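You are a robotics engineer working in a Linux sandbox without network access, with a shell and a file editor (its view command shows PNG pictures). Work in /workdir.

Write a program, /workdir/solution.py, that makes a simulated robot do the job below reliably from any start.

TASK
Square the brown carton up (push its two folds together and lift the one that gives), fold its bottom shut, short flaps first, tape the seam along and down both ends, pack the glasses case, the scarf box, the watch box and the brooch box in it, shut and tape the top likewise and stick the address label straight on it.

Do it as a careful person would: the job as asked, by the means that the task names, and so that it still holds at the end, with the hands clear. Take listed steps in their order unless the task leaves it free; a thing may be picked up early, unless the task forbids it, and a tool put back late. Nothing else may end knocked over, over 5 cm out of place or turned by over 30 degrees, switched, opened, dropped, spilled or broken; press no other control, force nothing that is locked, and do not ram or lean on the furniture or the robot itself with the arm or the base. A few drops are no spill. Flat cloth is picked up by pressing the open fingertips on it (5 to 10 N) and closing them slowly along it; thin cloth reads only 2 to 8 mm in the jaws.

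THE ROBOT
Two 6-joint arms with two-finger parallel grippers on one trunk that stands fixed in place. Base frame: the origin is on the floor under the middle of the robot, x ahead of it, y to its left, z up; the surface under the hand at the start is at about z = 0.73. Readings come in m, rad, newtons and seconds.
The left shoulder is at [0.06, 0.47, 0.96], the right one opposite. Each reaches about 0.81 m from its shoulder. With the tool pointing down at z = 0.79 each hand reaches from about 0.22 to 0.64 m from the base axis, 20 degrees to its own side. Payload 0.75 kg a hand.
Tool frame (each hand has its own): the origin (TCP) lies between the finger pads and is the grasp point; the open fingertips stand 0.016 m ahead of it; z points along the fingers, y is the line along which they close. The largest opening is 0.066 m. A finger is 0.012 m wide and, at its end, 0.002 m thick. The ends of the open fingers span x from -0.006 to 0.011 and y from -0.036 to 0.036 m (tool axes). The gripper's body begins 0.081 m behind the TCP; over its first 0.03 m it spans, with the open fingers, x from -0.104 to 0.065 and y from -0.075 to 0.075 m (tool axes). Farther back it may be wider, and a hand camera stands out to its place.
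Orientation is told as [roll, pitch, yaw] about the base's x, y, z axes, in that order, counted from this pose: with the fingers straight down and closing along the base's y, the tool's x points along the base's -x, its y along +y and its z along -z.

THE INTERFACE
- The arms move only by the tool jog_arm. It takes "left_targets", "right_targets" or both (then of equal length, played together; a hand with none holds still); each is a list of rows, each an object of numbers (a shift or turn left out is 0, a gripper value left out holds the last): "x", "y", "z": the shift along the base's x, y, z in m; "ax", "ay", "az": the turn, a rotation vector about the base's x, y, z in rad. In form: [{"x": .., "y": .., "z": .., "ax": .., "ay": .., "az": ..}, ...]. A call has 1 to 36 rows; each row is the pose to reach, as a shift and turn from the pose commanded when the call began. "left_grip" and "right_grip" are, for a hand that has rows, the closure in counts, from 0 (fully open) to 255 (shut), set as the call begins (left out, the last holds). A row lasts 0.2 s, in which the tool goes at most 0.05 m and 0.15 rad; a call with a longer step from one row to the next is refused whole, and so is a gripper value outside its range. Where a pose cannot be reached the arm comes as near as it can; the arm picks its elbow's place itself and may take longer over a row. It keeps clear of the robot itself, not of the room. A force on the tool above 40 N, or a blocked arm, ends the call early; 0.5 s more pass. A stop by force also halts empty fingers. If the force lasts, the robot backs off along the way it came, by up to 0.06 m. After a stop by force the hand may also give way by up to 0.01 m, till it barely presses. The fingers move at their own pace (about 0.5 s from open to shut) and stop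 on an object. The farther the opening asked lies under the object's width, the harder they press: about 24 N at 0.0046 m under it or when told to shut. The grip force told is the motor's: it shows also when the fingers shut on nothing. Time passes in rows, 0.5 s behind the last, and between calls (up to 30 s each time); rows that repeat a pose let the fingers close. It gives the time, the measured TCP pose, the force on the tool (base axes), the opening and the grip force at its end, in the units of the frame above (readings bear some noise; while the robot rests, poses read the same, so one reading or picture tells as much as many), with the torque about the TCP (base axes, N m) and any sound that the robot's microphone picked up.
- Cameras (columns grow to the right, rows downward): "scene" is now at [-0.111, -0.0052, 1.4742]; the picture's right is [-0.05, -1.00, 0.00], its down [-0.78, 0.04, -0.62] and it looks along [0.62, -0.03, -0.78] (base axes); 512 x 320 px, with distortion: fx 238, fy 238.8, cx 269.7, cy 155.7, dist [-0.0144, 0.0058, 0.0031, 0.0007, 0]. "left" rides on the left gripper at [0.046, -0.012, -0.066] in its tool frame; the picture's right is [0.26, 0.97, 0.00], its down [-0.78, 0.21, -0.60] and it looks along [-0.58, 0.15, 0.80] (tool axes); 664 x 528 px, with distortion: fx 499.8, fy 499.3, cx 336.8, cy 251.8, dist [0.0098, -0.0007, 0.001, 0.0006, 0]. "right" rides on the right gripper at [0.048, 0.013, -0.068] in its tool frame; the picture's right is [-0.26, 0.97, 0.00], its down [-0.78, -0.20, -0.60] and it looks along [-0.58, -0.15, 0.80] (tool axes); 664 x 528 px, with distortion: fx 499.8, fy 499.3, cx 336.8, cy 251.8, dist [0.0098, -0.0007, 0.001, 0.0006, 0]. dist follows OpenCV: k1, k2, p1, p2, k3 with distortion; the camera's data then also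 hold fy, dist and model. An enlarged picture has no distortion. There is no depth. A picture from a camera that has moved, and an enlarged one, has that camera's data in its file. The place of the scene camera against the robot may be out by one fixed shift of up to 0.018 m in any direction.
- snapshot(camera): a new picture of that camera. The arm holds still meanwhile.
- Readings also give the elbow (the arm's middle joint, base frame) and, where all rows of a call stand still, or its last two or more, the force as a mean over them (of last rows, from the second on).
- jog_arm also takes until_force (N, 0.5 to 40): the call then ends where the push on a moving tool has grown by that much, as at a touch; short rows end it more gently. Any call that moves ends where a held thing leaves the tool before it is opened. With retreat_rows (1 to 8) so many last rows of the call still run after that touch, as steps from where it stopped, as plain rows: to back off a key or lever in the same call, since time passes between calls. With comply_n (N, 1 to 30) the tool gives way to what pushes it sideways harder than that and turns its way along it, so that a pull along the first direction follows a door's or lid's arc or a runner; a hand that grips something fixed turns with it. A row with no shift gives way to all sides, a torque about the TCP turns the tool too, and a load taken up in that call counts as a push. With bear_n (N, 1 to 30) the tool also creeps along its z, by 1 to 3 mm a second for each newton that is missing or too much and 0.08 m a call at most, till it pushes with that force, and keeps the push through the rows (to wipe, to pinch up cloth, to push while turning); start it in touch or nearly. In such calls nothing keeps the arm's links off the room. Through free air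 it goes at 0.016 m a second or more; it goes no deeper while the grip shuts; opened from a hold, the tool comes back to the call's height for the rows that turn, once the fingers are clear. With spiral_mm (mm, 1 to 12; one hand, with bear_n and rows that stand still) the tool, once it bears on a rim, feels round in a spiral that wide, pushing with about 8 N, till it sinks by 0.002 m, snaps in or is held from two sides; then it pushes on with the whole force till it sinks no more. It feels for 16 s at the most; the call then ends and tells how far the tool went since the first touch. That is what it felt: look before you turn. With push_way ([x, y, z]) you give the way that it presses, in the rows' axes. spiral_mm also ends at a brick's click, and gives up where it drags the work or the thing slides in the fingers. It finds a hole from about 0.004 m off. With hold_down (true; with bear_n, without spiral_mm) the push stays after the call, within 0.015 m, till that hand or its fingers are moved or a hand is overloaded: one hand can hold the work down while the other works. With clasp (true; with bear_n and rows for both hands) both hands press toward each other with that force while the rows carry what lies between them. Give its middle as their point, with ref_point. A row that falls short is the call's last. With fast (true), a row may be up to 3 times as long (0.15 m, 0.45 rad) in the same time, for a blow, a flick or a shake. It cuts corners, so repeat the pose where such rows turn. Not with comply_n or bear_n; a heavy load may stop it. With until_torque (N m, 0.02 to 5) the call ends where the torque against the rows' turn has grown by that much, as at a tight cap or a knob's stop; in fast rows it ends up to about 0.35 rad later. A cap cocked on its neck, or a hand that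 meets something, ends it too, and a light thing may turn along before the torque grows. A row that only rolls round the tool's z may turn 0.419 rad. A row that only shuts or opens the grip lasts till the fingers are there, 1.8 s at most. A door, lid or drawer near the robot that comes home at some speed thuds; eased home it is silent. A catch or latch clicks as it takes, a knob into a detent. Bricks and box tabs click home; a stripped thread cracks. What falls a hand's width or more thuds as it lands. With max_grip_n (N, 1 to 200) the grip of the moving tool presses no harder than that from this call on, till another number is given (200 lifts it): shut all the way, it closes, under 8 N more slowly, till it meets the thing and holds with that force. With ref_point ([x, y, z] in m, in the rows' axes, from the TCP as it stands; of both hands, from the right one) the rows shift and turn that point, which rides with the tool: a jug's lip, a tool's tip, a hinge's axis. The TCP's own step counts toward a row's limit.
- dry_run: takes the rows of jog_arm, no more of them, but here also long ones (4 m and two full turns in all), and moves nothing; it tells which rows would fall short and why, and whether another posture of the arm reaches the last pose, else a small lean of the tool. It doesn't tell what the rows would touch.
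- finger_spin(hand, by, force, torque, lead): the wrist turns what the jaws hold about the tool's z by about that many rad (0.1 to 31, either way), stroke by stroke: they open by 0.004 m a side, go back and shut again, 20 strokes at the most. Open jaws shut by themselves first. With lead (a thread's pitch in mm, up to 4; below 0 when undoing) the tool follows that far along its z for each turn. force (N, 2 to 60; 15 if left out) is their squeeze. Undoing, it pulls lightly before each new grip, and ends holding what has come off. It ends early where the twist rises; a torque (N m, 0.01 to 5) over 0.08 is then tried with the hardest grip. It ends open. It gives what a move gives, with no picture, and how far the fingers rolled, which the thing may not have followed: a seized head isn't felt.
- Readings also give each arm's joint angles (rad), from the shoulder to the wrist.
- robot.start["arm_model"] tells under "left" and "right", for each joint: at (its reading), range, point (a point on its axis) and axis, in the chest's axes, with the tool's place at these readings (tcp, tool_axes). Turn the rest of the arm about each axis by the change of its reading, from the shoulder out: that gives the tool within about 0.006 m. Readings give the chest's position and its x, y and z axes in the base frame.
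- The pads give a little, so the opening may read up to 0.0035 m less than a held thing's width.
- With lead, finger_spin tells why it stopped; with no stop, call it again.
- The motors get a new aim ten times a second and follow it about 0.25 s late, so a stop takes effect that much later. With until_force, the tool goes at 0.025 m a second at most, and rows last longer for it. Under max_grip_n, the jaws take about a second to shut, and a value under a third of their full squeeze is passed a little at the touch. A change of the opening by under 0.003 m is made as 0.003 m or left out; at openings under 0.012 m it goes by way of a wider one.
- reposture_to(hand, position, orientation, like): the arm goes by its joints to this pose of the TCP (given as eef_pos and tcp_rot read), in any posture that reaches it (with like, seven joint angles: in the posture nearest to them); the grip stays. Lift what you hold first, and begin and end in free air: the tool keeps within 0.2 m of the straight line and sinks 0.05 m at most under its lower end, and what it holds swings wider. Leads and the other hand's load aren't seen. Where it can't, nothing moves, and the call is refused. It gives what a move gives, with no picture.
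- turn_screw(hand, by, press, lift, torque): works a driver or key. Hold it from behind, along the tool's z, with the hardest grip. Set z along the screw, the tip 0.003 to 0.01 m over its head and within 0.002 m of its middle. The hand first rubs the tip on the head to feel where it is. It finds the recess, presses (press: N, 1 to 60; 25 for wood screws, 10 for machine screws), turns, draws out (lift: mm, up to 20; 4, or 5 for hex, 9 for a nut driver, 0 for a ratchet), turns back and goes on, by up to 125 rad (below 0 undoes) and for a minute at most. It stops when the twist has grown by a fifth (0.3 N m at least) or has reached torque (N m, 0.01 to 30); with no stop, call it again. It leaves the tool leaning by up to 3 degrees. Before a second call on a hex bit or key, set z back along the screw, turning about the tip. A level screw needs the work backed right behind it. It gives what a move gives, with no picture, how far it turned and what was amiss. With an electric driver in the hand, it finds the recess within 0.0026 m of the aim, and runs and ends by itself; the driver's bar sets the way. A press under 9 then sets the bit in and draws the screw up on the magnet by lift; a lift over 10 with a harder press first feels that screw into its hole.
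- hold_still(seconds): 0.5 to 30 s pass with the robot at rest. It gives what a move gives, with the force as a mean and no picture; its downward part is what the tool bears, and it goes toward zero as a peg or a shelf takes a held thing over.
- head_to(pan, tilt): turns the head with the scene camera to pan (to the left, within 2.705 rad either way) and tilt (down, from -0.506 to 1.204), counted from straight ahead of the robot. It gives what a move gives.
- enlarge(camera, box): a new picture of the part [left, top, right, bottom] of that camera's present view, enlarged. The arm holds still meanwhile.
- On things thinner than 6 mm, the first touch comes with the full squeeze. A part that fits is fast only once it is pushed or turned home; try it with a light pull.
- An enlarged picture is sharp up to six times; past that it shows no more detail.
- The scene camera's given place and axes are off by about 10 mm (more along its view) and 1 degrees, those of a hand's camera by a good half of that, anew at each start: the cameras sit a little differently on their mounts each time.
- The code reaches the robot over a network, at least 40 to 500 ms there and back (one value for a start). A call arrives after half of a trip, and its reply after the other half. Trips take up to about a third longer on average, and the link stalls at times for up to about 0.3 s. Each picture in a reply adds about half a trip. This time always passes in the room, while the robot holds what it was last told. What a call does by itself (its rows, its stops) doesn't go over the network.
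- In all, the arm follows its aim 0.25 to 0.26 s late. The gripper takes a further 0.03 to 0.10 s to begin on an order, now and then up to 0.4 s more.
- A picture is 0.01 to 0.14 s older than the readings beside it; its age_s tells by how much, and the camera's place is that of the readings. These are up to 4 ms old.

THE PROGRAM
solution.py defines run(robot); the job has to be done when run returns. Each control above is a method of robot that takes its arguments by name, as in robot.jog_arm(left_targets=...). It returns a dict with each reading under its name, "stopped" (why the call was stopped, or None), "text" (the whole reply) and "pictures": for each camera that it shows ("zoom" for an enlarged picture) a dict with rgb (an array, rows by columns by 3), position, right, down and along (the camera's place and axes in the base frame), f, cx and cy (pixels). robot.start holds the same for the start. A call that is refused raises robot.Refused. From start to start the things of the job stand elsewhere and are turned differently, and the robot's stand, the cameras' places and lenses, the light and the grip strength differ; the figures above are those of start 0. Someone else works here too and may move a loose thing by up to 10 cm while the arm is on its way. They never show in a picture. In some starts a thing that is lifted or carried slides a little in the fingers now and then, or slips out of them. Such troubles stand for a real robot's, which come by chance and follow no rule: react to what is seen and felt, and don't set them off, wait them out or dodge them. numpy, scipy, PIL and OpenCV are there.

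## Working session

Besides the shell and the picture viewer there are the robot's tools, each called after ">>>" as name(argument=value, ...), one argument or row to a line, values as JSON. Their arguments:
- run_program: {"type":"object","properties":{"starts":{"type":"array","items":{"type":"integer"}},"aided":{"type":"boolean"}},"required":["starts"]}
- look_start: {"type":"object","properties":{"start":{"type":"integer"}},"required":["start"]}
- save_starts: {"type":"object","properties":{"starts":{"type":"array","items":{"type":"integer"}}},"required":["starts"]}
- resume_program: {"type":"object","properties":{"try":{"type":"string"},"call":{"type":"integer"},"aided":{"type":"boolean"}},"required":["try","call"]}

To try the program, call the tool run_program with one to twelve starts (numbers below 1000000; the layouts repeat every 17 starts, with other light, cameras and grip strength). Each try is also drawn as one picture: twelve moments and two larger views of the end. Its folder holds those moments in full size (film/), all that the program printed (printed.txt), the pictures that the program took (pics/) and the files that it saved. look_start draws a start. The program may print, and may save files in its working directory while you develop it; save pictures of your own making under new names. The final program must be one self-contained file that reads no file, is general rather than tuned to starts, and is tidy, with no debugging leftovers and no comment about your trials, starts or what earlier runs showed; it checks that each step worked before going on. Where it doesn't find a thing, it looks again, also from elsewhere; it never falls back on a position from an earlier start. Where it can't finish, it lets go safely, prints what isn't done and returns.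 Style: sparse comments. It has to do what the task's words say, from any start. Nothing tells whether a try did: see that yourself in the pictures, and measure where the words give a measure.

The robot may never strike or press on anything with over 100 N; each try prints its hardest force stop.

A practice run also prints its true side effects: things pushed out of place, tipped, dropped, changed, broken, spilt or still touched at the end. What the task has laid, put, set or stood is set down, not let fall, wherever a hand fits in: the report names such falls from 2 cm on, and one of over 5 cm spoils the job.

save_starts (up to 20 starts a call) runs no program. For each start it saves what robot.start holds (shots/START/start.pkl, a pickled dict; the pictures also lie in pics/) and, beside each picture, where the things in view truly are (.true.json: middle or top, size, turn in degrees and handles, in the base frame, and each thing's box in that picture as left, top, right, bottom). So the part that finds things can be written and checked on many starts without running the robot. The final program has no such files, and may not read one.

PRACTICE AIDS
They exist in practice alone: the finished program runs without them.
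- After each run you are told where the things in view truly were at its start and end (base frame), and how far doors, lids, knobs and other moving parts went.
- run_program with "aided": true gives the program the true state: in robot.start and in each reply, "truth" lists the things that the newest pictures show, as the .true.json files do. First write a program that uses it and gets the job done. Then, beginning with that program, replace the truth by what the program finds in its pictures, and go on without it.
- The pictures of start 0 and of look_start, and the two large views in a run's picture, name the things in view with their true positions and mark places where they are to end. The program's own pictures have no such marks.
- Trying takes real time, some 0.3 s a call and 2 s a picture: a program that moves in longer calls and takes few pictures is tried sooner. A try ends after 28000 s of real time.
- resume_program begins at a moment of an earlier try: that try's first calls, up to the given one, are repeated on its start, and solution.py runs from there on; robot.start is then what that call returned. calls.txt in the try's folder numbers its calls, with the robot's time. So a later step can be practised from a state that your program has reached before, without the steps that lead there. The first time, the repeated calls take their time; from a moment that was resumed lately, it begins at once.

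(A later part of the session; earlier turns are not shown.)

```bash
cd /workdir && cat src/10_geometry.py src/20_rig.py
```

```text
"""Squares, folds, tapes, packs and labels a carton with two arms."""
import contextlib
import itertools

import cv2
import numpy as np
from scipy.optimize import least_squares
from scipy.spatial.transform import Rotation

HANDS = ("left", "right")
SIDE = {"left": 1, "right": -1}
TABLE = 0.73
FULL = 0.066
X, Y, Z = np.eye(3)
DOWN = np.diag([-1.0, 1.0, -1.0])
rad = np.radians


class Failed(Exception):
    """A step did not work and trying again has not helped."""


def vec(*a):
    return np.array(a[0] if len(a) == 1 else a, float)


def norm(v):
    return float(np.linalg.norm(v))


def unit(v):
    return vec(v) / norm(v)


def wrap(a, period=2 * np.pi):
    return (a + period / 2) % period - period / 2


def heading(a):
    return vec(np.cos(a), np.sin(a), 0)


def bearing(v):
    return float(np.arctan2(v[1], v[0]))


def turn(v):
    return Rotation.from_rotvec(v).as_matrix()


def rotvec(R):
    return Rotation.from_matrix(R).as_rotvec()


def spin(axis, a):
    """Rotation matrices about base axis 0, 1 or 2."""
    a = np.asarray(a, float)
    R = np.zeros(a.shape + (3, 3))
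    i, j = (axis + 1) % 3, (axis + 2) % 3
    R[..., axis, axis] = 1
    R[..., i, i] = R[..., j, j] = np.cos(a)
    R[..., j, i] = np.sin(a)
    R[..., i, j] = -np.sin(a)
    return R


def rx(a):
    return spin(0, a)


def ry(a):
    return spin(1, a)


def rz(a):
    return spin(2, a)


def facing(z, x):
    """Tool axes with the fingers along z and the tool's x as near x as can be."""
    z = unit(z)
    x = unit(x - z * (x @ z))
    return np.c_[x, np.cross(z, x), z]


def slanted(way, degrees):
    """Downward, leaning by so many degrees toward a level way."""
    return unit(way) * np.sin(rad(degrees)) - Z * np.cos(rad(degrees))


def tip_at(point, R):
    return point - 0.016 * R[:, 2], R


def between(a, b, t):
    return a[0] + (b[0] - a[0]) * t, turn(rotvec(b[1] @ a[1].T) * t) @ a[1]


# Arm kinematics

LOWER = vec(-3.0, -1.8, 0.035, -2.92, 0.15, -2.92)
UPPER = vec(3.0, 1.2217, 3.106, 2.92, 2.199, 2.92)
STIFFNESS = vec(62, 220, 200, 20, 40, 15)
SAG = vec(0, 0.035, 0.03, 0.07, 0.035, 0)
FRICTION = vec(2.4, 0, 4.4, 3.3, 4.3, 3) / 1000
LOAD_FRICTION = vec(0, 0.027, 0.0086, 0, 0, 0)
UPPER_ARM = vec(0.0595, 0, 0.3)


def shoulder(hand):
    return vec(0.06, 0.47 * SIDE[hand], 0.96)


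def chain(hand, q):
    """TCP, tool axes, elbow and wrist for one or many sets of joint angles."""
    q, s = np.asarray(q), -SIDE[hand]
    R = rz(s * q[..., 0]) @ ry(q[..., 1])
    elbow = shoulder(hand) + R @ UPPER_ARM
    R = R @ ry(q[..., 2])
    wrist = elbow + 0.3 * R[..., 2]
    R = R @ rz(s * q[..., 3]) @ ry(q[..., 4]) @ rz(s * q[..., 5])
    return wrist + 0.2 * R[..., 2], R, elbow, wrist


def forward(hand, q):
    return chain(hand, q)[:2]


def inverse(hand, p, R):
    """Joint angles for a pose; the arm is stretched toward one that is too far."""
    w = p - 0.2 * R[:, 2] - shoulder(hand)
    link, kink = norm(UPPER_ARM), np.arctan2(UPPER_ARM[0], UPPER_ARM[2])
    bend = np.arccos(np.clip((w @ w - link ** 2 - 0.09) / (0.6 * link), -1, 1))
    lean = np.arctan2(norm(w[:2]), w[2]) - np.arctan2(0.3 * np.sin(bend), link + 0.3 * np.cos(bend))
    M = (rz(bearing(w)) @ ry(lean + bend)).T @ R
    s = -SIDE[hand]
    return vec(s * bearing(w), lean - kink, bend + kink, s * np.arctan2(M[1, 2], M[0, 2]),
               np.arccos(np.clip(M[2, 2], -1, 1)), s * np.arctan2(M[2, 1], -M[2, 0]))


def slack(hand, pose):
    """How far, in rad, the nearest joint is from its end or the arm from being stretched."""
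    q = inverse(hand, *pose)
    return min((q - LOWER).min(), (UPPER - q).min(), (q[2] - 0.33) / 2)


def levers(hand, q, local):
    """How a point on the tool moves with each joint."""
    p, R = forward(hand, q + np.eye(7, 6) * 1e-5)
    points = p + R @ local
    return (points[:6] - points[6]) / 1e-5


def pressing(hand, pose, force, point):
    """The pose to command so that the soft arm, held at this pose, exerts this force at a point."""
    q = inverse(hand, *pose)
    return forward(hand, q + levers(hand, q, pose[1].T @ (point - pose[0])) @ force / STIFFNESS)


# Clearance: the arm is a set of balls, the room a set of upright boxes

HAND_BALLS = vec([(0, s * y, z, r) for s in (-1, 1) for y, z, r in
                  ((0.028, 0.006, 0.012), (0.034, -0.02, 0.018), (0.04, -0.05, 0.026), (0.05, -0.1, 0.03))]
                 + [(0, 0, -0.1, 0.035), (-0.05, 0, -0.1, 0.03), (-0.08, 0, -0.1, 0.028),
                    (0.046, 0, -0.072, 0.024), (0, 0, -0.15, 0.042), (0, 0, -0.2, 0.042)])


def balls(hand, q, load=()):
    p, R, elbow, wrist = chain(hand, np.atleast_2d(q))
    local = np.vstack([HAND_BALLS, *load])
    t = np.linspace(0, 0.85, 6)[:, None]
    centres = np.concatenate([p[:, None] + np.einsum("nij,kj->nki", R, local[:, :3]),
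                              elbow[:, None] + t * (wrist - elbow)[:, None]], 1)
    return centres, np.r_[local[:, 3], np.full(len(t), 0.04)]


def block(centre, yaw, half_x, half_y, top):
    return vec(centre[0], centre[1], yaw, half_x, half_y, top)


def gap_to_blocks(centres, radii, blocks):
    b = vec(blocks)
    d = centres[..., None, :2] - b[:, :2]
    c, s = np.cos(b[:, 2]), np.sin(b[:, 2])
    out = np.stack([abs(d[..., 0] * c + d[..., 1] * s) - b[:, 3], abs(d[..., 1] * c - d[..., 0] * s) - b[:, 4],
                    centres[..., None, 2] - b[:, 5]])
    gap = np.linalg.norm(np.maximum(out, 0), axis=0) + np.minimum(out.max(0), 0)
    return (gap.min(-1) - radii).min(-1)


def hand_points(opening):
    """The hand in finer detail than its balls."""
    fingers = [(x, s * (opening / 2 + 0.001 + min(0.46 * d, 0.026)), 0.016 - d, 0.001) for d in (0, 0.012, 0.025, 0.04, 0.055, 0.065)
               for x in (-0.41 * d, 0.004, 0.009 + 0.2 * d + 0.007 * (d > 0.06)) for s in (-1, 1)]
    body = [(x, y, -0.082, 0.01) for x in (-0.012, 0.012) for y in np.linspace(-0.066, 0.066, 5)]
    return np.vstack([fingers, body, (0.054, 0, -0.085, 0.02), (-0.05, 0, -0.11, 0.025), (-0.085, 0, -0.105, 0.024), HAND_BALLS[-2:]])


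def clearance(hand, pose, blocks, points=hand_points(FULL)):
    centres, radii = balls(hand, inverse(hand, *pose))
    centres = np.vstack([pose[0] + points[:, :3] @ pose[1].T, centres[0, len(HAND_BALLS):]])
    return gap_to_blocks(centres, np.r_[points[:, 3], radii[len(HAND_BALLS):]], blocks)


def gap_between(a, b):
    d = np.linalg.norm(a[0][:, :, None] - b[0][:, None], axis=-1) - a[1][:, None] - b[1]
    return d.min((1, 2))


def joint_line(points, step):
    out = [points[0][None]]
        n = int(abs(b - a).max() / step) + 1
        out.append(a + (b - a) * np.arange(1, n + 1)[:, None] / n)
    return np.vstack(out)


# Cameras

class View:
    """A picture with the place and axes (right, down, along) of its camera."""

    shares, weight = None, 1.0

    def __init__(self, picture):
        self.rgb = np.ascontiguousarray(picture["rgb"], np.uint8)
        self.place = vec(picture["position"])
        u, _, v = np.linalg.svd(np.c_[picture["right"], picture["down"], picture["along"]])
        self.axes = u @ v
        self.focal = vec(picture["f"], picture.get("fy", picture["f"]))
        self.middle = vec(picture["cx"], picture["cy"])
        self.dist = vec(picture.get("dist", np.zeros(5)))

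    def pixel(self, points):
        d = (np.asarray(points, float) - self.place) @ self.axes
        x, y = np.moveaxis(np.clip(d[..., :2] / np.maximum(d[..., 2:], 1e-3), -2, 2), -1, 0)
        k1, k2, p1, p2, k3 = self.dist
        r = x * x + y * y
        g = 1 + k1 * r + k2 * r ** 2 + k3 * r ** 3
        bent = [x * g + 2 * p1 * x * y + p2 * (r + 2 * x * x), y * g + 2 * p2 * x * y + p1 * (r + 2 * y * y)]
        return np.stack(bent, -1) * self.focal + self.middle

    def sees(self, points, margin=2):
        uv = self.pixel(points)
        return ((uv > margin) & (uv < vec(self.rgb.shape[1::-1]) - 1 - margin)).all(-1)

    def sample(self, grid, image=None):
        uv = self.pixel(grid).astype(np.float32)
        return cv2.remap(self.rgb if image is None else image, uv[..., 0], uv[..., 1], cv2.INTER_LINEAR)


def plane(origin, down, right, rows, cols):
    return origin + np.arange(rows)[:, None, None] * down + np.arange(cols)[:, None] * right


# Motion

ROOM = {"table": block((0, 0), 0, 3, 3, TABLE), "platform": block((-0.83, 0), 0, 1, 1, 0.85),
        "mast": block((-1, 0), 0, 1, 0.25, 2),
        "left base": block((0.06, 0.47), 0, 0.06, 0.06, 0.98), "right base": block((0.06, -0.47), 0, 0.06, 0.06, 0.98)}
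PARK = {"left": (vec(0.32, 0.5, 1.02), DOWN), "right": (vec(0.3, -0.64, 1.02), DOWN)}


class Rig:
    """Moves the arms in true coordinates and takes pictures with corrected cameras."""

    def __init__(self, robot):
        self.robot, self.now = robot, robot.start
        self.offset = {h: np.zeros(6) for h in HANDS}
        self.askew = {c: np.zeros(6) for c in HANDS + ("scene",)}
        self.sent = {h: self.reading(h) for h in HANDS}
        self.aim = dict(self.sent)
        self.trim = {h: np.zeros(6) for h in HANDS}
        self.drift = {h: np.zeros(6) for h in HANDS}
        self.weight = {h: (0.0, np.zeros(3)) for h in HANDS}
        self.unsure = set(HANDS)
        self.load = {h: () for h in HANDS}
        self.blocks = dict(ROOM, unseen=block((0, 0), 0, 3, 3, 0.82), back=block((1.66, 0), 0, 1, 3, 0.98))
        self.mount, self.overview, self.table_tint, self.things = {}, None, {}, {}
        self.rise, self.edge, self.rips, self.gun = np.zeros(3), 0.2, 0, None
        for h in HANDS:
            view, (p, R) = View(robot.start["pictures"][h]), self.reading(h)
            self.mount[h] = R.T @ (view.place - p), R.T @ view.axes

    def reading(self, hand):
        return vec(self.now[hand + "_eef_pos"]), Rotation.from_euler("xyz", self.now[hand + "_tcp_rot"]).as_matrix() @ DOWN

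    def joints(self, hand):
        return np.delete(vec(self.now[hand + "_joint angles"]), 2) + self.offset[hand]

    def pose(self, hand):
        p, R = forward(hand, self.joints(hand))
        return p + self.rise, R

    def tip(self, hand):
        p, R = self.pose(hand)
        return p + 0.016 * R[:, 2]

    def width(self, hand):
        return self.now[hand + "_gripper_width"]

    def allowance(self, hand, q):
        """What the joints must be told beyond their aim, for their offsets, sag and friction."""
        lift = levers(hand, q, vec(-0.02, 0, -0.1))[:, 2]
        newtons, point = self.weight[hand]
        return (SAG * lift + newtons * levers(hand, q, point)[:, 2] / STIFFNESS + self.trim[hand] - self.offset[hand]
                + (FRICTION + LOAD_FRICTION * abs(lift)) * self.drift[hand])

    def adopt(self, hand):
        """Takes the read pose as the commanded one."""
        self.sent[hand], self.aim[hand] = self.reading(hand), self.pose(hand)
        self.trim[hand], self.drift[hand] = np.zeros(6), np.zeros(6)

    def follow(self, ways, speed=0.03, swing=0.12, rest=0, grips=None, **options):
        """Leads the hands through equally long lists of poses. Tells why they stopped early, if they did."""
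        def split(starts, ends, length, angle):
            n = 1 + int(max(max(norm(b[0] - a[0]) / length, norm(rotvec(b[1] @ a[1].T)) / angle) for a, b in zip(starts, ends)))
            return [[between(a, b, (i + 1) / n) for a, b in zip(starts, ends)] for i in range(n)]

        def told(hand, pose):
            q = inverse(hand, *pose)
            if slack(hand, pose) < -0.1:
                raise Failed(f"the {hand} hand cannot reach {pose[0].round(2)}")
            self.drift[hand] = np.clip(self.drift[hand] + (q - inverse(hand, *self.aim[hand])) / 0.003, -1, 1)
            self.aim[hand] = pose
            p, R = forward(hand, q + self.allowance(hand, q))
            return p - self.rise, R

        steps = [[self.sent[h] for h in ways]]
        for poses in zip(*ways.values()):
            for step in split([self.aim[h] for h in ways], poses, speed, swing):
                steps += split(steps[-1], [told(h, pose) for h, pose in zip(ways, step)], 0.0495, 0.149)
        rows = dict(zip(ways, map(list, zip(*steps))))
        rows = {h: r[1:] + r[-1:] * rest for h, r in rows.items()}
        for h, opening in (grips or {}).items():
            options[h + "_grip"] = int(round(255 * (1 - np.clip(opening / 0.066, 0, 1))))
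        while any(rows.values()):
            n = min(next((i for i, (_, R) in enumerate(r) if i == 36 or norm(rotvec(R @ self.sent[h][1].T)) > 2.8), len(r))
                    for h, r in rows.items())
            for h, r in rows.items():
                p0, R0 = self.sent[h]
                options[h + "_targets"] = [dict(zip(("x", "y", "z", "ax", "ay", "az"), np.r_[p - p0, rotvec(R @ R0.T)].tolist()))
                                           for p, R in r[:n]]
            self.now = self.robot.jog_arm(**options)
            self.rips += sum(line.count("rip") for line in self.now["text"].splitlines() if line.startswith("heard"))
            why = self.now["stopped"] or ("out of reach" if "out of reach" in self.now["text"] else None)
            if why:
                for h in ways:
                    self.adopt(h)
                    self.unsure.add(h)
                if "until_force" not in options:
                    raise Failed(why)
                return why
            for h, r in rows.items():
                self.sent[h], rows[h] = r[n - 1], r[n:]
        return None

    def lead(self, steps, **options):
        return self.follow({h: [step[h] for step in steps] for h in HANDS}, **options)

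    def line(self, hand, *poses, grip=None, **options):
        return self.follow({hand: poses}, grips=None if grip is None else {hand: grip}, **options)

    def shift(self, hand, by, **options):
        return self.line(hand, (self.aim[hand][0] + by, self.aim[hand][1]), **options)

    def grip(self, hand, opening, rest=3, **options):
        self.line(hand, self.aim[hand], grip=opening, rest=rest, **options)
        return self.width(hand)

    def settle(self, *hands, within=0.002):
        """Takes out what is left between the aimed and the reached pose."""
        for _ in range(3):
            off = [h for h in hands if norm(self.aim[h][0] - self.pose(h)[0]) > within
                   or norm(rotvec(self.aim[h][1] @ self.pose(h)[1].T)) > 12 * within]
            if not off:
                return
            for h in off:
                miss = inverse(h, *self.aim[h]) - inverse(h, *self.pose(h))
                self.trim[h] = np.clip(self.trim[h] + miss, -0.05, 0.05)
                self.drift[h] = np.clip(self.drift[h] + miss / 0.003, -1, 1)
            self.follow({h: [self.aim[h]] for h in off}, rest=1)

    def resync(self, hand):
        """After a stop the commanded pose is not known exactly, so it is set anew."""
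        told = self.reading(hand)
        try:
            self.now = self.robot.reposture_to(hand=hand, position=told[0].tolist(), orientation=list(self.now[hand + "_tcp_rot"]),
                                               like=list(self.now[hand + "_joint angles"]))
        except self.robot.Refused:
            return
        self.adopt(hand)
        self.sent[hand] = told
        self.unsure.discard(hand)

    def route(self, hand, goal, beside):
        other = HANDS[1 - HANDS.index(hand)]
        still = balls(other, beside, self.load[other])
        start = inverse(hand, *self.aim[hand])

        def gaps(q):
            moving = balls(hand, q, self.load[hand])
            return np.minimum(gap_to_blocks(*moving, list(self.blocks.values())), gap_between(moving, still))

        ends, rng = gaps(vec(start, goal)) - 0.004, np.random.default_rng(0)
        if gap_between(balls(hand, goal, self.load[hand]), still)[0] < -0.01:
            return None
        up = vec(0, -0.25, 0, 0, 0, 0)
        tries = [[start + up * a, goal + up * b] for a, b in ((0, 0), (0, 1), (1, 0), (1, 1), (2, 1), (1, 2), (2, 2))]
        for spread in np.linspace(0.1, 0.9, 500):
            tries.append([start + (goal - start) * t + up + rng.normal(0, spread, 6) for t in (0.25, 0.75)])
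        for vias in tries:
            q = joint_line([start, *[v if norm(v - e) == 0 else np.clip(v, LOWER + 0.12, UPPER - 0.12)
                                     for v, e in zip(vias, (start, goal))], goal], 0.035)
            need = np.minimum(np.minimum(ends[0] + 0.08 * abs(q - start).max(1), ends[1] + 0.08 * abs(q - goal).max(1)), 0.02)
            if q[:, 2].min() > min(0.33, start[2], goal[2]) - 0.01 and (gaps(q) > need).all():
                return q
        return None

    def travel(self, goals, pace=1.0, grips=None, **options):
        """Brings hands to poses through free air, by their joints."""
        for h in self.unsure & set(goals):
            self.resync(h)
        for order in (list(goals), list(goals)[::-1])[:len(goals)]:
            at, routes = {h: inverse(h, *self.aim[h]) for h in HANDS}, {}
            for h in order:
                at[h] = inverse(h, *goals[h])
                routes[h] = self.route(h, at[h], at[HANDS[1 - HANDS.index(h)]])
                self.trim[h] = np.zeros(6)
            if all(q is not None for q in routes.values()):
                break
        else:
            raise Failed("no free way for the " + " and ".join(goals) + " arm")
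        n, timed = 1, {}
        for h, q in routes.items():
            p, R = forward(h, q)
            cost = np.max([np.linalg.norm(np.diff(p, axis=0), axis=1) / 0.04, abs(np.diff(q, axis=0)).max(1) / 0.17,
                           Rotation.from_matrix(R[1:] @ R[:-1].transpose(0, 2, 1)).magnitude() / 0.13], 0)
            timed[h] = np.r_[0, np.cumsum(cost + 1e-9)] / pace
            n = max(n, int(timed[h][-1]) + 1)
        rows = {h: np.c_[tuple(np.interp(np.linspace(0, t[-1], n + 1)[1:], t, c) for c in routes[h].T)] for h, t in timed.items()}
        together = len(rows) == 1 or gap_between(*[balls(h, rows[h], self.load[h]) for h in HANDS]).min() > 0.02
        for group in [list(rows)] if together else [[h] for h in rows]:
            why = self.follow({h: list(zip(*forward(h, rows[h]))) for h in group}, speed=0.05, swing=0.15, rest=1,
                              grips={h: g for h, g in (grips or {}).items() if h in group}, **options)
            if why:
                return why
        return None

    def go(self, hand, pose, grip=None, **options):
        return self.travel({hand: pose}, grips=None if grip is None else {hand: grip}, **options)

    def park(self, *hands):
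        away = {h: PARK[h] for h in hands if norm(self.aim[h][0] - PARK[h][0]) > 0.03}
        if away:
            self.travel(away)

    def withdraw(self, *hands):
        """Eases off, lets go and backs the hands away along their fingers and upward, as far as they easily can."""
        for h in hands:
            self.resync(h)
            self.load[h], self.weight[h] = (), (0.0, np.zeros(3))
        for h in hands:
            p, R = self.aim[h]
            away = max(((p - R[:, 2] * back + Z * up, R) for back, up in ((0.04, 0.05), (0.07, 0), (0, 0.06), (0.03, 0))),
                       key=lambda pose: min(slack(h, pose), 0.02))
            with contextlib.suppress(Failed):
                self.grip(h, min(self.width(h) + 0.012, FULL), max_grip_n=200)
                self.line(h, away, speed=0.015)
        self.park(*hands)

    def others(self, *names):
        return [b for name, b in self.blocks.items() if name not in names]

    def camera(self, name, given, offset=None, askew=None):
        """Where a camera truly is. Given is its told place and axes or, on a hand, the arm's read joints."""
        e = self.askew[name] if askew is None else askew
        if name == "scene":
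            return given[0] + e[:3] + self.rise, turn(e[3:]) @ given[1]
        p, R = forward(name, given + (self.offset[name] if offset is None else offset))
        return p + R @ (self.mount[name][0] + e[:3]) + self.rise, R @ turn(e[3:]) @ self.mount[name][1]

    def corrected(self, name, picture):
        view = View(picture)
        view.name, view.given = name, (view.place, view.axes)
        if name != "scene":
            R = view.axes @ self.mount[name][1].T
            view.given = inverse(name, view.place - R @ self.mount[name][0], R)
        view.place, view.axes = self.camera(name, view.given)
        return view

    def look(self, name):
        return self.corrected(name, self.robot.snapshot(camera=name)["pictures"][name])

    def zoom(self, point, times):
        """An enlarged picture of the scene camera round a point."""
        if self.overview is None:
            self.overview = self.look("scene")
        size = vec(self.overview.rgb.shape[1::-1])
        half = size / times / 2
        uv = np.clip(self.overview.pixel(point), half, size - 1 - half)
        reply = self.robot.enlarge(camera="scene", box=[int(v) for v in np.r_[uv - half, uv + half]])
        return self.corrected("scene", reply["pictures"]["zoom"])

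    def glances(self, point, times, free=()):
        """Ever wider pictures of a place, then with the free hands out of the way, then from these hands."""
        yield self.zoom(point, times)
        yield self.zoom(point, times * 0.65)
        if free:
            self.park(*free)
            yield self.zoom(point, times * 0.8)
            yield self.zoom(point, 1.8)
        for hand in free:
            view = self.peer(hand, point, [point + vec(dx, SIDE[hand] * dy, up) for dx, dy, up in
                                           ((0, 0.15, 0.33), (-0.1, 0.25, 0.3), (-0.15, 0, 0.3))])
            self.park(hand)
            if view:
                yield view

    def search(self, what, spot, point, times, free=()):
        for view in self.glances(point, times, free):
            found = spot(view)
            if found:
                return found
        raise Failed(f"the {what} is not seen as it should be")

    def peer(self, hand, target, places):
        """A picture of a point from the first of these camera places that the hand can take."""
        for place in places:
            poses = [(place - R @ self.mount[hand][0], R) for R in (facing(target - place, heading(a) + 0.01 * Z) @ self.mount[hand][1].T
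                                                                    for a in np.linspace(0, 2 * np.pi, 24, endpoint=False))]
            poses.sort(key=lambda pose: abs(inverse(hand, *pose)[5]) * 0.05 - min(slack(hand, pose), 0.25))
            for pose in poses[:12]:
                if slack(hand, pose) > 0.05 and gap_to_blocks(*balls(hand, inverse(hand, *pose)), list(self.blocks.values()))[0] > 0.02:
                    self.go(hand, pose)
                    return self.look(hand)
        return None
```

```bash
cd /workdir && cat src/30_calibration.py src/40_seeing.py
```

```text
# Calibration: joint offsets and camera mounts from what all three cameras see of the table

SURVEY = {"left": vec((0.11, -0.28, 2.42, 1.01, 1.16, -0.3), (1.33, 0.92, 0.89, -1.2, 1.72, -1.37),
                      (1.33, -0.1, 2.16, -1.02, 1.24, -0.49), (1.03, 0.3, 1.93, -1.6, 0.4, -0.43),
                      (0.45, 0.44, 1.44, 0.97, 0.75, 2.37), (1.12, 0.69, 0.96, 0.1, 1.03, 1.13)),
          "right": vec((0.27, 0.72, 1.27, 1.14, 1.66, 0.23), (0.22, -0.51, 2.61, 1.64, 0.7, 0.59),
                       (-0.1, 0.04, 1.79, 0.41, 1.62, -0.64), (0.82, 0.27, 1.62, -0.2, 0.86, -1.31),
                       (1.17, 0.93, 0.92, -1.23, 1.67, -1.93), (1.38, 0.33, 1.81, -1.51, 0.72, -2.12))}


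def survey(rig, shift):
    rig.now = rig.robot.head_to(pan=-0.15, tilt=0.87)
    rig.park(*HANDS)
    views = [rig.zoom(vec(0.48, y, TABLE), 3.3) for y in (0.12, -0.33)]
    for hand in HANDS:
        for q in SURVEY[hand]:
            rig.go(hand, forward(hand, q - shift * vec(0, 1, 0, 0, 0, 0)), grip=FULL)
            views.append(rig.look(hand))
        rig.park(hand)
    return views


def landmarks(view):
    """Spots of a picture, found in its view from above: their rays in camera axes, places and descriptors."""
    grid = plane(vec(0.8, 0.45, 0.745), -X * 0.001, -Y * 0.001, 600, 1100)
    grey = view.sample(grid, cv2.cvtColor(view.rgb, cv2.COLOR_RGB2GRAY))
    usable = view.sees(grid, 6) & (np.linalg.norm(grid - view.place, axis=-1) < view.focal[0] * 0.0016)
    grey = np.clip(grey * (150 / max(np.median(grey[usable]), 20)), 0, 255).astype(np.uint8)
    usable = cv2.erode(usable.astype(np.uint8), np.ones((11, 11), np.uint8))
    sift = cv2.SIFT_create(900, contrastThreshold=0.008)
    spots = {k.pt: k for k in sift.detect(grey, usable) if k.size < 22}
    for k in spots.values():
        k.angle = 0
    spots, looks = sift.compute(grey, list(spots.values()))
    if not spots:
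        return np.zeros((0, 3)), np.zeros((0, 3)), np.zeros((0, 128))
    uv = vec([k.pt for k in spots]) - 0.25
    places = grid[0, 0] - 0.001 * (uv[:, 1:] * X + uv[:, :1] * Y)
    rays = (places - view.place) @ view.axes
    return rays / np.linalg.norm(rays, axis=1)[:, None], places, np.sqrt(looks / looks.sum(1)[:, None])


def match_views(views):
    """Pairs of rays that may show the same spot, as view numbers and rays."""
    found = [landmarks(v) for v in views]
    pairs = []
    for i, (rays_a, places_a, looks_a) in enumerate(found):
        for j, (rays_b, places_b, looks_b) in enumerate(found[:i]):
            if min(len(rays_a), len(rays_b)) < 3 or views[i].name == views[j].name == "scene":
                continue
            d = np.sqrt(np.maximum(2 - 2 * looks_a @ looks_b.T, 0))
            d[np.linalg.norm(places_a[:, None, :2] - places_b[:, :2], axis=-1) > 0.09] = 0.7
            best, two = d.argmin(1), np.partition(d, 1, axis=1)
            for a in np.flatnonzero((two[:, 0] < 0.75 * two[:, 1]) & (two[:, 0] < 0.42) & (d.argmin(0)[best] == np.arange(len(best)))):
                pairs.append(((i, a), (j, best[a])))
    return found, pairs


def calibrate(rig, views):
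    """Fits the offsets. Gives the places of the spots that agree."""
    found, pairs = match_views(views)
    spread = np.r_[[0.015, 0.012, 0.012, 0.04, 0.03, 0.06] * 2, ([0.005] * 3 + [0.01] * 3) * 2, [0.015] * 3, [0.02] * 3]

    def unpack(x):
        x = (x * spread).reshape(5, 6)
        return dict(zip(HANDS, x[:2])), dict(zip(HANDS + ("scene",), x[2:]))

    def misses(x, track, view, ray):
        offset, askew = unpack(x)
        cameras = [rig.camera(v.name, v.given, offset.get(v.name), askew[v.name]) for v in views]
        origin = vec([c[0] for c in cameras])[view]
        way = np.einsum("nij,nj->ni", vec([c[1] for c in cameras])[view], ray)
        across = np.eye(3) - way[:, :, None] * way[:, None]
        lhs, rhs = np.tile(np.diag([0, 0, 1e-4]), (track.max() + 1, 1, 1)), np.tile(1e-4 * 0.75 * Z, (track.max() + 1, 1))
        np.add.at(lhs, track, across)
        np.add.at(rhs, track, np.einsum("nij,nj->ni", across, origin))
        points = np.linalg.solve(lhs, rhs[..., None])[track, :, 0]
        return np.einsum("nij,nj->ni", across, points - origin), points

    def listed(tracks):
        rows = [(t, i, found[i][0][a]) for t, spots in enumerate(tracks) for i, a in spots]
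        return [np.array(column) for column in zip(*rows)]

    def agreeing(tracks, x, limit, band):
        data = listed(tracks)
        miss, points = misses(x, *data)
        bad = set(data[0][(np.linalg.norm(miss, axis=1) > limit) | (abs(points[:, 2] - 0.775) > band)])
        return [t for k, t in enumerate(tracks) if k not in bad]

    def fit(tracks, x, scale):
        data = listed(tracks)

        def residuals(x):
            miss = misses(x, *data)[0] / scale
            size = (miss ** 2).sum(1, keepdims=True) + 1e-12
            return np.r_[(miss * np.sqrt(np.log1p(size) / size)).ravel() * 0.5, x]
        return least_squares(residuals, x, max_nfev=12).x

    x = np.zeros(len(spread))
    for limit, band, scale in ((0.02, 0.12, 0.004), (0.006, 0.08, 0.0015), (0.002, 0.07, 0.0007)):
        kept = agreeing(pairs, x, limit, band) if pairs else []
        if len(kept) < 60:
            return None
        x = fit(kept, x, scale)
    group = {}
    for a, b in agreeing(pairs, x, 0.001, 0.065):
        joined = group.get(a, {a}) | group.get(b, {b})
        group.update(dict.fromkeys(joined, joined))
    tracks = agreeing([sorted(t) for t in {frozenset(t) for t in group.values()}], x, 0.003, 0.065)
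    x = fit(tracks, x, 0.0006)
    rig.offset, rig.askew = unpack(x)
    realign(rig, views)
    return misses(x, *listed(tracks))[1]


def realign(rig, views):
    for h in HANDS:
        rig.aim[h] = rig.pose(h)
    for view in views + [rig.overview]:
        view.place, view.axes = rig.camera(view.name, view.given)


def level(rig, views, spots, tops):
    """Raises the frame so that the spots on these blocks' tops are as high as they should be."""
    errors = []
    for top in tops:
        local = (spots - vec(top[0], top[1], top[5])) @ rz(top[2])
        errors += list(local[(abs(local) < (top[3], top[4], 0.012)).all(1), 2])
    if len(errors) > 20:
        rig.rise = -Z * np.median(errors)
        realign(rig, views)


# Seeing: a thing is a set of convex parts, and it is where their outline covers most of its colour

# log(red / green) and log(blue / green), counted from those of the table
TINTS = {"table": (0, 0), "carton": (0.1, -0.12), "tape": (0.31, -0.68), "red": (0.9, 0.1), "white": (-0.13, 0.21),
         "glasses case": (-0.86, 0.18), "scarf box": (0.02, -0.69), "watch box": (-0.36, 0.61), "brooch box": (0.19, 0.28)}


def tint(rgb):
    r, g, b = np.moveaxis(np.log(rgb.astype(np.float32) + 4), -1, 0)
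    return np.stack([r - g, b - g, np.maximum(np.maximum(r, g), b)], -1)


def table_tint(views):
    """The table is the palest of the large warm areas."""
    grid = plane(vec(0.3, -0.6, TABLE), X * 0.006, Y * 0.006, 65, 170)
    t = np.vstack([tint(v.sample(grid)[v.sees(grid)]) for v in views])
    t = t[(abs(t[:, 0] - 0.18) < 0.2) & (abs(t[:, 0] - t[:, 1] - 0.5) < 0.3) & (t[:, 2] > 4.3)]
    warmth = t[:, 0] - t[:, 1]
    mode = np.percentile(warmth, 25)
    for _ in range(6):
        near = abs(warmth - mode) < 0.07
        mode = np.median(warmth[near])
    return np.median(t[near], 0)


def evidence(rig, view, colours, against=None):
    """For each pixel: 1 for these colours, -1 for those against them and 0 for the rest, the robot and the floor."""
    if view.shares is None:
        t = tint(cv2.GaussianBlur(view.rgb, (0, 0), 0.7)) - rig.table_tint[view.name]
        d = np.linalg.norm(t[:, :, None, :2] - vec(list(TINTS.values())).astype(np.float32), axis=-1)
        shares = np.exp((d.min(-1, keepdims=True) - d) / 0.04)
        shares /= shares.sum(-1, keepdims=True)
        grey = (d[..., list(TINTS).index("white")] < 0.25) & (t[..., 2] < -0.6)
        dark = cv2.dilate((grey | (t[..., 2] < -1.5)).astype(np.uint8), np.ones((3, 3), np.uint8))
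        view.shares = dict(zip(TINTS, np.moveaxis(shares * (1 - dark[..., None]), -1, 0)))
        for pale in ("table", "white"):
            view.shares[pale] *= np.clip((t[..., 2] + 0.8) / 0.25, 0, 1)
    against = [c for c in TINTS if c not in colours] if against is None else against
    found = sum(view.shares[c] for c in colours) - sum(view.shares[c] for c in against)
    if "carton" in colours:
        x = np.linspace(rig.edge + 0.002, rig.edge - 0.15, 2)
        found[outline(view, [vec([(a, b, TABLE) for a in x for b in (-0.7, 0.4)])]) > 0] = 0
    return found.astype(np.float32)


def outline(view, parts):
    mask = np.zeros(view.rgb.shape[:2], np.uint8)
    uv = np.round(view.pixel(np.vstack(parts)) * 16).astype(np.int32)
    for points in np.split(uv, np.cumsum([len(p) for p in parts])[:-1]):
        cv2.fillConvexPoly(mask, cv2.convexHull(points), 1, shift=4)
    return mask


def fit(layers, start, spread, rounds=18, stay=0.0):
    """Layers are (view, evidence, shape). Gives the shapes' parameters that cover most evidence."""
    def worth(x):
        parts = {shape: shape(x) for _, _, shape in layers}
        total = 0.0
        for view, found, shape in layers:
            total += cv2.sumElems(cv2.copyTo(found, outline(view, parts[shape])))[0] * view.weight
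        return total - stay * (((x - start) / spread) ** 2).sum()

    start, spread, rng = vec(start), vec(spread), np.random.default_rng(0)
    mean, scatter = start, np.eye(len(start))
    weights = np.log(12.5 / np.arange(1, 13)) / np.log(12.5 / np.arange(1, 13)).sum()
    for _ in range(rounds):
        steps = rng.standard_normal((20 + len(start), len(start))) @ np.linalg.cholesky(scatter).T
        steps = np.vstack([steps, -steps])
        best = steps[np.argsort([-worth(mean + s * spread) for s in steps])[:12]]
        mean, scatter = mean + weights @ best * spread, 0.35 * scatter + 0.65 * (best.T * weights) @ best
    return mean


def likeness(view, found, parts):
    """How well an outline and the evidence agree, from 0 to 1, and which share of the outline is in view."""
    inside = outline(view, parts)
    reach = 2 * int(np.sqrt(inside.sum()) * 0.08 + 2) + 1
    ring = cv2.dilate(inside, np.ones((reach, reach), np.uint8)) > inside
    hit, miss, spill = found[inside > 0].clip(0).sum(), -found[inside > 0].clip(None, 0).sum(), found[ring].clip(0).sum()
    return hit / (hit + miss + spill + 1), (hit + miss) / (inside.sum() + 1) * view.sees(np.vstack(parts), 0).mean()


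def edge_match(view, found, parts):
    """Which share of an outline has the colour just inside and not just outside, and which share of it can be judged."""
    pixels = view.focal[0] / norm(np.vstack(parts).mean(0) - view.place)
    inside = outline(view, parts)
    depth = (cv2.distanceTransform(inside, cv2.DIST_L2, 3) - cv2.distanceTransform(1 - inside, cv2.DIST_L2, 3)) / pixels
    votes = (found * np.sign(depth))[(abs(depth) > 0.003) & (abs(depth) < 0.012)]
    return votes.clip(0).sum() / (abs(votes).sum() + 1), abs(votes).sum() / (len(votes) + 1) * view.sees(np.vstack(parts), 0).mean()


def patches(view, found, height, least):
    """The middles, at this height, of the patches of a colour that are at least so many square metres large."""
    mask = cv2.morphologyEx((found > 0.3).astype(np.uint8), cv2.MORPH_OPEN, np.ones((3, 3), np.uint8))
    _, _, stats, middles = cv2.connectedComponentsWithStats(mask)
    out = []
    for area, uv in sorted(zip(stats[1:, 4], middles[1:].tolist()), reverse=True):
        ray = view.axes @ np.r_[(uv - view.middle) / view.focal, 1]
        depth = (height - view.place[2]) / ray[2]
        if depth > 0 and area * (depth / view.focal[0]) ** 2 > least:
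            out.append(view.place + ray * depth)
    return out


def prism(corners, *offsets):
    return np.vstack([vec(corners) + o for o in offsets])


def slab(middle, yaw, length, width, low, high):
    corners = [middle[:2] + (heading(yaw) * a * length + heading(yaw + np.pi / 2) * b * width)[:2] / 2 for a in (-1, 1) for b in (-1, 1)]
    return prism(np.c_[corners, np.zeros(4)], Z * low, Z * high)


def table_edge(rig, view):
    """How near the table comes, as far as it is seen."""
    grid = plane(vec(0.15, -0.55, TABLE), X * 0.002, Y * 0.01, 130, 100)
    bright = tint(view.rgb)[..., 2] - rig.table_tint[view.name][2] > -0.45
    bare = view.sample(grid, evidence(rig, view, ["table"]) * bright) > 0.3
    share = (bare & view.sees(grid)).sum(1) / np.maximum(view.sees(grid).sum(1), 1)
    return 0.15 + 0.002 * np.argmax(share > 0.3)
```

```bash
cd /workdir && cat src/45_things.py
```

```text
# The things of the job

LONG, SHORT, WALL, FLAP, BOARD = 0.24, 0.17, 0.101, 0.085, 0.0035
SIZES = {"glasses case": (0.145, 0.05, 0.036), "scarf box": (0.125, 0.052, 0.03),
         "watch box": (0.066, 0.054, 0.04), "brooch box": (0.05, 0.05, 0.028), "address label": (0.114, 0.076, 0.075)}
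ITEMS = list(SIZES)[:4]
CARTON = "carton", "flaps"
FLAT, SQUARE = rad(2), rad(90)
CORNERS = vec([(a, b, c) for a in (-1, 1) for b in (-1, 1) for c in (-1, 1)])
RING = vec([heading(a) for a in np.arange(24) * np.pi / 12])


def rounded(half, radius):
    return np.vstack([CORNERS * (half - radius * cut) for cut in (*(1 - np.eye(3)), *(0.3 + 0.7 * np.eye(3)))])


class Sleeve:
    """The carton lying on its front wall: that wall's middle, the bearing of its left fold and how far it is opened."""

    name = "carton"

    def __init__(self, middle, yaw, angle):
        self.middle, self.yaw, self.angle = vec(middle[0], middle[1], TABLE), yaw, angle
        self.left, self.axis = heading(yaw), heading(yaw - np.pi / 2)
        self.rise = SHORT * (Z * np.sin(angle) - self.left * np.cos(angle))
        self.centre = self.middle + self.rise / 2 + Z * BOARD

    def parts(self):
        low = [self.middle + self.left * s * (LONG / 2 + BOARD * np.sin(self.angle)) for s in (-1, 1)]
        return [prism(low + [p + self.rise + Z * 2 * BOARD for p in low], *[self.axis * s * (WALL / 2 + FLAP) for s in (-1, 1)])]

    def blocks(self):
        half = (LONG + abs(self.rise @ self.left)) / 2 + BOARD
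        return dict.fromkeys(CARTON, block(self.centre, self.yaw, half, WALL / 2 + FLAP, TABLE + self.rise[2] + 2 * BOARD))

    def skin(self):
        """Points on its end walls and along its upper ridge."""
        return vec([self.middle + self.left * a * LONG / 2 + self.rise * t + self.axis * s * (WALL / 2 + FLAP) + Z * BOARD
                    for s in np.linspace(-1, 1, 10) for a, t in [(a, t) for a in (-1, 1) for t in (0, 0.2, 0.4, 0.7, 1)] + [(0, 0), (0, 1)]])


class Box:
    """The carton standing with an end up: middle, bearing of its long side and height of its rim.

    Its flaps, ahead, left, behind and right, are bent inward by so many degrees."""

    name = "carton"

    def __init__(self, middle, yaw, rim, flaps=(0, 0, 0, 0)):
        self.middle, self.yaw, self.rim, self.flaps = vec(middle[0], middle[1], 0), yaw, rim, vec(flaps)
        self.along, self.across = heading(yaw), heading(yaw + np.pi / 2)

    def at(self, along, across, up=0.0):
        return self.middle + self.along * along + self.across * across + Z * (self.rim + up)

    def near_yaw(self, yaw):
        halves = int(round((yaw - self.yaw) / np.pi))
        return Box(self.middle, self.yaw + halves * np.pi, self.rim, np.roll(self.flaps, 2 * halves))

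    def bent(self, short, long):
        return Box(self.middle, self.yaw, self.rim, (short, long, short, long))

    def parts(self):
        parts = [slab(self.middle, self.yaw, LONG + 2 * BOARD, SHORT + 2 * BOARD, TABLE, self.rim)]
        for k, a in enumerate(rad(self.flaps)):
            out, side = heading(self.yaw + k * np.pi / 2), heading(self.yaw + (k + 1) * np.pi / 2)
            depth, width = ((LONG, SHORT), (SHORT, LONG))[k % 2]
            hinge = self.at(0, 0, 0.004 * (k % 2 - 1)) + out * depth / 2
            edge = prism([hinge + side * s * (width / 2 - 0.002) for s in (-1, 1)], 0, BOARD * (out * np.cos(a) + Z * np.sin(a)))
            parts.append(prism(edge, 0, FLAP * (Z * np.cos(a) - out * np.sin(a))))
        return parts

    def blocks(self):
        a = rad(self.flaps)
        tops, out = FLAP * np.cos(np.clip(a, -1, np.pi / 2)) + 0.005, FLAP * np.sin(np.clip(-a, 0, 1)) + 0.005
        return {"carton": block(self.middle, self.yaw, LONG / 2 + out[::2].max(), SHORT / 2 + 0.005, self.rim + tops.max()),
                "flaps": block(self.middle, self.yaw, LONG / 2 + 0.005, SHORT / 2 + out[1::2].max(), self.rim + tops[1::2].max())}


class Item:
    """A thing that lies on the table with its long side along yaw; for the label, on its feeder."""

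    def __init__(self, name, middle, yaw):
        self.name, self.middle, self.yaw = name, vec(middle[0], middle[1], TABLE), yaw
        self.length, self.width, self.height = SIZES[name]

    def parts(self, grow=0.0):
        half = vec(self.length, self.width, self.height * (self.name in ITEMS)) / 2 + grow
        points = rounded(half, 0.012) if self.name == "glasses case" else CORNERS * half
        return [self.middle + Z * (self.height - half[2] + grow) + points @ rz(self.yaw).T]

    def block(self):
        return block(self.middle, self.yaw, self.length / 2, self.width / 2, TABLE + self.height)

    def blocks(self):
        if self.name in ITEMS:
            return {self.name: self.block()}
        return {self.name: self.block(), "feeder": block(self.middle + heading(self.yaw) * 0.026, self.yaw, 0.06, 0.06, TABLE + self.height)}


# The tape gun's axes: u from handle to roller, v toward the roll, w along the roller; its origin is in the roller.

ROLLER = 0.0125
GUN_ROLL = prism(vec(-0.106, 0.061, 0) + 0.052 * RING, Z * 0.0245, -Z * 0.0245)
GUN_ROLLER = prism(ROLLER * RING[::2], Z * 0.024, -Z * 0.024)
GUN_HUB = vec(-0.106, 0.061, 0.024) + 0.0365 * RING
GUN_HANDLE = vec(-0.231, 0.037, 0) + rounded(vec(0.064, 0.011, 0.016), 0.004)


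class Gun:
    """The tape gun lying on its side."""

    name = "tape gun"

    def __init__(self, origin, yaw):
        self.origin, self.yaw = vec(origin[0], origin[1], TABLE + 0.029), yaw
        self.middle = self.origin + rz(yaw) @ vec(-0.17, 0.045, 0)

    def parts(self, *which):
        return [self.origin + p @ rz(self.yaw).T for p in which or (GUN_ROLL, GUN_HANDLE)]

    def blocks(self):
        return {name: block(self.origin + rz(self.yaw) @ vec(u, v, 0), self.yaw + a, du, dv, TABLE + top) for name, u, v, a, du, dv, top in
                (("roll", -0.106, 0.061, 0, 0.053, 0.036, 0.058), ("roll's sides", -0.106, 0.061, 0, 0.036, 0.053, 0.058),
                 ("nose", -0.03, 0.022, -0.5, 0.05, 0.022, 0.058), ("handle", -0.231, 0.037, 0, 0.064, 0.012, 0.046))}


def carton_evidence(rig, view):
    return evidence(rig, view, ["carton"], ["table", "white"])


def spot_sleeve(rig, view, angles):
    """Fits the lying carton, flat or beginning at these angles, and takes the best fit."""
    def build(x):
        return Sleeve(x, x[2], max(x[3], FLAT) if angle > FLAT else FLAT)

    found, best, score = carton_evidence(rig, view), None, 0.84
    for angle in angles:
        for p in patches(view, found, TABLE + SHORT / 2 * np.sin(angle), 0.015)[:1]:
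            sleeve = build(fit([(view, found, lambda x: build(x).parts())],
                               (p[0], p[1] + SHORT / 2 * np.cos(angle), np.pi / 2, angle), (0.02, 0.02, 0.25, 0.25), 26))
            match, seen = edge_match(view, found, sleeve.parts())
            if match > score and seen > 0.3:
                best, score = sleeve, match + 0.01
        if score > 0.975:
            break
    return best


def spot_box(rig, views, guess, free):
    """Fits the carton's place and the free flaps, first near the guess and then farther off."""
    def build(x):
        flaps = guess.flaps.copy()
        flaps[free] = x[3:]
        return Box(x, x[2], guess.rim, flaps)

    def shape(x):
        return build(x).parts()

    layers = [(view, carton_evidence(rig, view), shape) for view in views]
    x = np.r_[guess.middle[:2], guess.yaw, guess.flaps[free]]
    for reach in (0.008, 0.03, 0.008):
        x = fit(layers, x, np.r_[reach, reach, reach * 6, np.full(len(free), 8)], 18 + 2 * len(free), stay=8)
        if min(edge_match(*layers[0][:2], shape(x)) - vec(0.83, 0.3)) > 0:
            return build(x)
    return None


def item_evidence(rig, view, name):
    if name in ITEMS:
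        return evidence(rig, view, [name], ["table", "carton", "white"])
    white = (evidence(rig, view, ["white"]) > 0) & (tint(view.rgb)[..., 2] > rig.table_tint[view.name][2] - 0.25)
    return cv2.morphologyEx(white.astype(np.float32), cv2.MORPH_CLOSE, np.ones((7, 7), np.uint8)) * 2 - 1


def fit_item(layers, guess, reach=0.005):
    def shape(x):
        return Item(guess.name, x, x[2]).parts(x[3])

    x = fit([(view, found, shape) for view, found in layers], (*guess.middle[:2], guess.yaw, 0), (reach, reach, 0.12, 0.001))
    return Item(guess.name, x, wrap(x[2], np.pi)), likeness(*layers[0], shape(x)), abs(x[3])


def spot_item(rig, view, name):
    found, (length, width, height) = item_evidence(rig, view, name), SIZES[name]
    best, score = None, 0.8
    for p in patches(view, found, TABLE + height * (0.7 if name in ITEMS else 1), length * width * 0.3)[:6]:
        guess = max((Item(name, p, a) for a in np.arange(-8, 8) * np.pi / 16), key=lambda i: (found * outline(view, i.parts())).sum())
        item, (alike, seen), misfit = fit_item([(view, found)], guess)
        middle = outline(view, [slab(item.middle, item.yaw, 0.02, 0.02, TABLE + height, TABLE + height)]) > 0
        solid = name != "glasses case" or (middle.any() and found[middle].mean() > 0.7)
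        if solid and seen > 0.6 and misfit < 0.003 and alike - 20 * misfit > score:
            best, score = item, alike - 20 * misfit
    return best


def gun_layers(rig, view, place):
    return [(view, evidence(rig, view, ["red", "tape"]), lambda x: place(x, GUN_ROLL, GUN_HANDLE)),
            (view, evidence(rig, view, ["red"]), lambda x: place(x, GUN_HUB, GUN_HANDLE))]


def spot_gun(rig, view, guess=None):
    def build(x):
        return Gun(x[:2] + (rz(x[2]) @ vec(0.17, -0.045, 0))[:2], x[2])

    layers = gun_layers(rig, view, lambda x, *which: build(x).parts(*which))
    if guess:
        starts = [(*guess.middle[:2], guess.yaw)]
    else:
        reds = patches(view, layers[1][1], TABLE + 0.045, 0.001)[:4]
        starts = [(*(a + b)[:2] / 2, bearing(a - b) - 0.19) for a in reds for b in reds if 0.08 < norm(a - b) < 0.17]
    for start in starts:
        x = fit(layers, start, (0.006, 0.006, 0.06))
        if min(min(likeness(v, found, shape(x)) - vec(0.8, 0.3)) for v, found, shape in layers) > 0:
            return build(x)
    return None


def spot_clutter(rig, view, known):
    """Blocks round whatever else is on the table: low things, and the upright leaflets at the back."""
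    rest = 1 - cv2.dilate(outline(view, known), np.ones((7, 7), np.uint8))
    bare = evidence(rig, view, ["table", "carton"]) > 0.2
    grid = plane(vec(rig.edge + 0.02, -0.56, TABLE + 0.008), X * 0.004, Y * 0.004, int((0.95 - rig.edge) / 0.004), 280)
    taken = (view.sample(grid, (rest * ~bare).astype(np.uint8)) > 0) & view.sees(grid)
    taken = cv2.morphologyEx(taken.astype(np.uint8), cv2.MORPH_OPEN, np.ones((3, 3), np.uint8))
    blocks = {}
    for k, contour in enumerate(cv2.findContours(taken, cv2.RETR_EXTERNAL, cv2.CHAIN_APPROX_SIMPLE)[0]):
        (col, row), (width, depth), angle = cv2.minAreaRect(contour)
        tall = contour[:, 0, 1].max() == len(taken) - 1
        if width * depth > 60:
            blocks[f"clutter {k}"] = block(grid[0, 0] + 0.004 * vec(row, col, 0), -rad(angle), depth * 0.002, width * 0.002,
                                           TABLE + (0.26 if tall else 0.028))
    return blocks


def keep(rig, thing):
    rig.blocks.update(thing.blocks())
    rig.things[thing.name] = thing
    return thing


def find_sleeve(rig, point, angles, free=()):
    return keep(rig, rig.search("carton", lambda view: spot_sleeve(rig, view, angles), point, 2.6, free))


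def find_box(rig, guess, flaps=(), free=()):
    return keep(rig, rig.search("carton", lambda view: spot_box(rig, [view], guess, list(flaps)), guess.at(0, 0, -0.03), 2.4, free))


def find_item(rig, name, point=vec(0.43, 0.13, TABLE), free=()):
    rough = rig.search(name, lambda view: spot_item(rig, view, name), point, 3, free)
    return keep(rig, spot_item(rig, rig.zoom(rough.middle + Z * rough.height, 6), name) or rough)


def find_gun(rig, point=vec(0.45, -0.55, TABLE), free=()):
    return keep(rig, rig.search("tape gun", lambda view: spot_gun(rig, view), point, 3.2, free))


def review_items(rig):
    """Brings the places of the items that still lie on the table up to date, as far as they are in view."""
    view = rig.zoom(vec(0.45, 0.1, TABLE), 2.8)
    for name in set(ITEMS) & set(rig.things):
        keep(rig, spot_item(rig, view, name) or rig.things[name])


def apart(a, b):
    """How far a thing's outline has moved."""
    return norm(a.middle - b.middle) + 0.08 * abs(wrap(a.yaw - b.yaw, np.pi))


def approach(thing, hover, find, within=0.006):
    """Brings the hands over a thing and looks again, until it is still where they are."""
    for _ in range(4):
        hover(thing)
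        before, thing = thing, find(thing)
        if apart(before, thing) < within:
            return thing
    raise Failed("the thing does not stay where it is seen")


def take_stock(rig):
    """Calibrates the arms and cameras, and finds everything on the table."""
    views, spots = [], None
    for shift in (0, 0.12):
        views += survey(rig, shift)
        spots = calibrate(rig, views)
        if spots is not None:
            break
    else:
        raise Failed("the cameras do not agree on what they see")
    rig.table_tint = {name: table_tint([v for v in views if v.name == name]) for name in rig.askew}
    view = rig.zoom(vec(0.45, -0.02, TABLE), 1.7)
    rig.edge = table_edge(rig, view)
    sleeve = find_sleeve(rig, vec(0.43, -0.22, TABLE), (FLAT, SQUARE), HANDS)
    things = [rig.search(name, lambda v: spot_item(rig, v, name), vec(0.45, 0.13, TABLE), 2.8, HANDS) for name in SIZES]
    logo = block(sleeve.middle - sleeve.left * SHORT, sleeve.yaw, 0.075, 0.03, TABLE + 0.0135)
    level(rig, views + [view], spots, [logo] + [t.block() for t in things])
    things = [keep(rig, t) for t in things] + [find_sleeve(rig, sleeve.centre, (FLAT, SQUARE), HANDS), find_gun(rig, free=HANDS)]
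    feeder = rig.blocks["feeder"]
    known = [p for t in things for p in t.parts()] + [slab(feeder, feeder[2], 0.125, 0.125, TABLE, feeder[5])]
    rig.blocks.update(spot_clutter(rig, view, known))
    del rig.blocks["unseen"], rig.blocks["back"]
```

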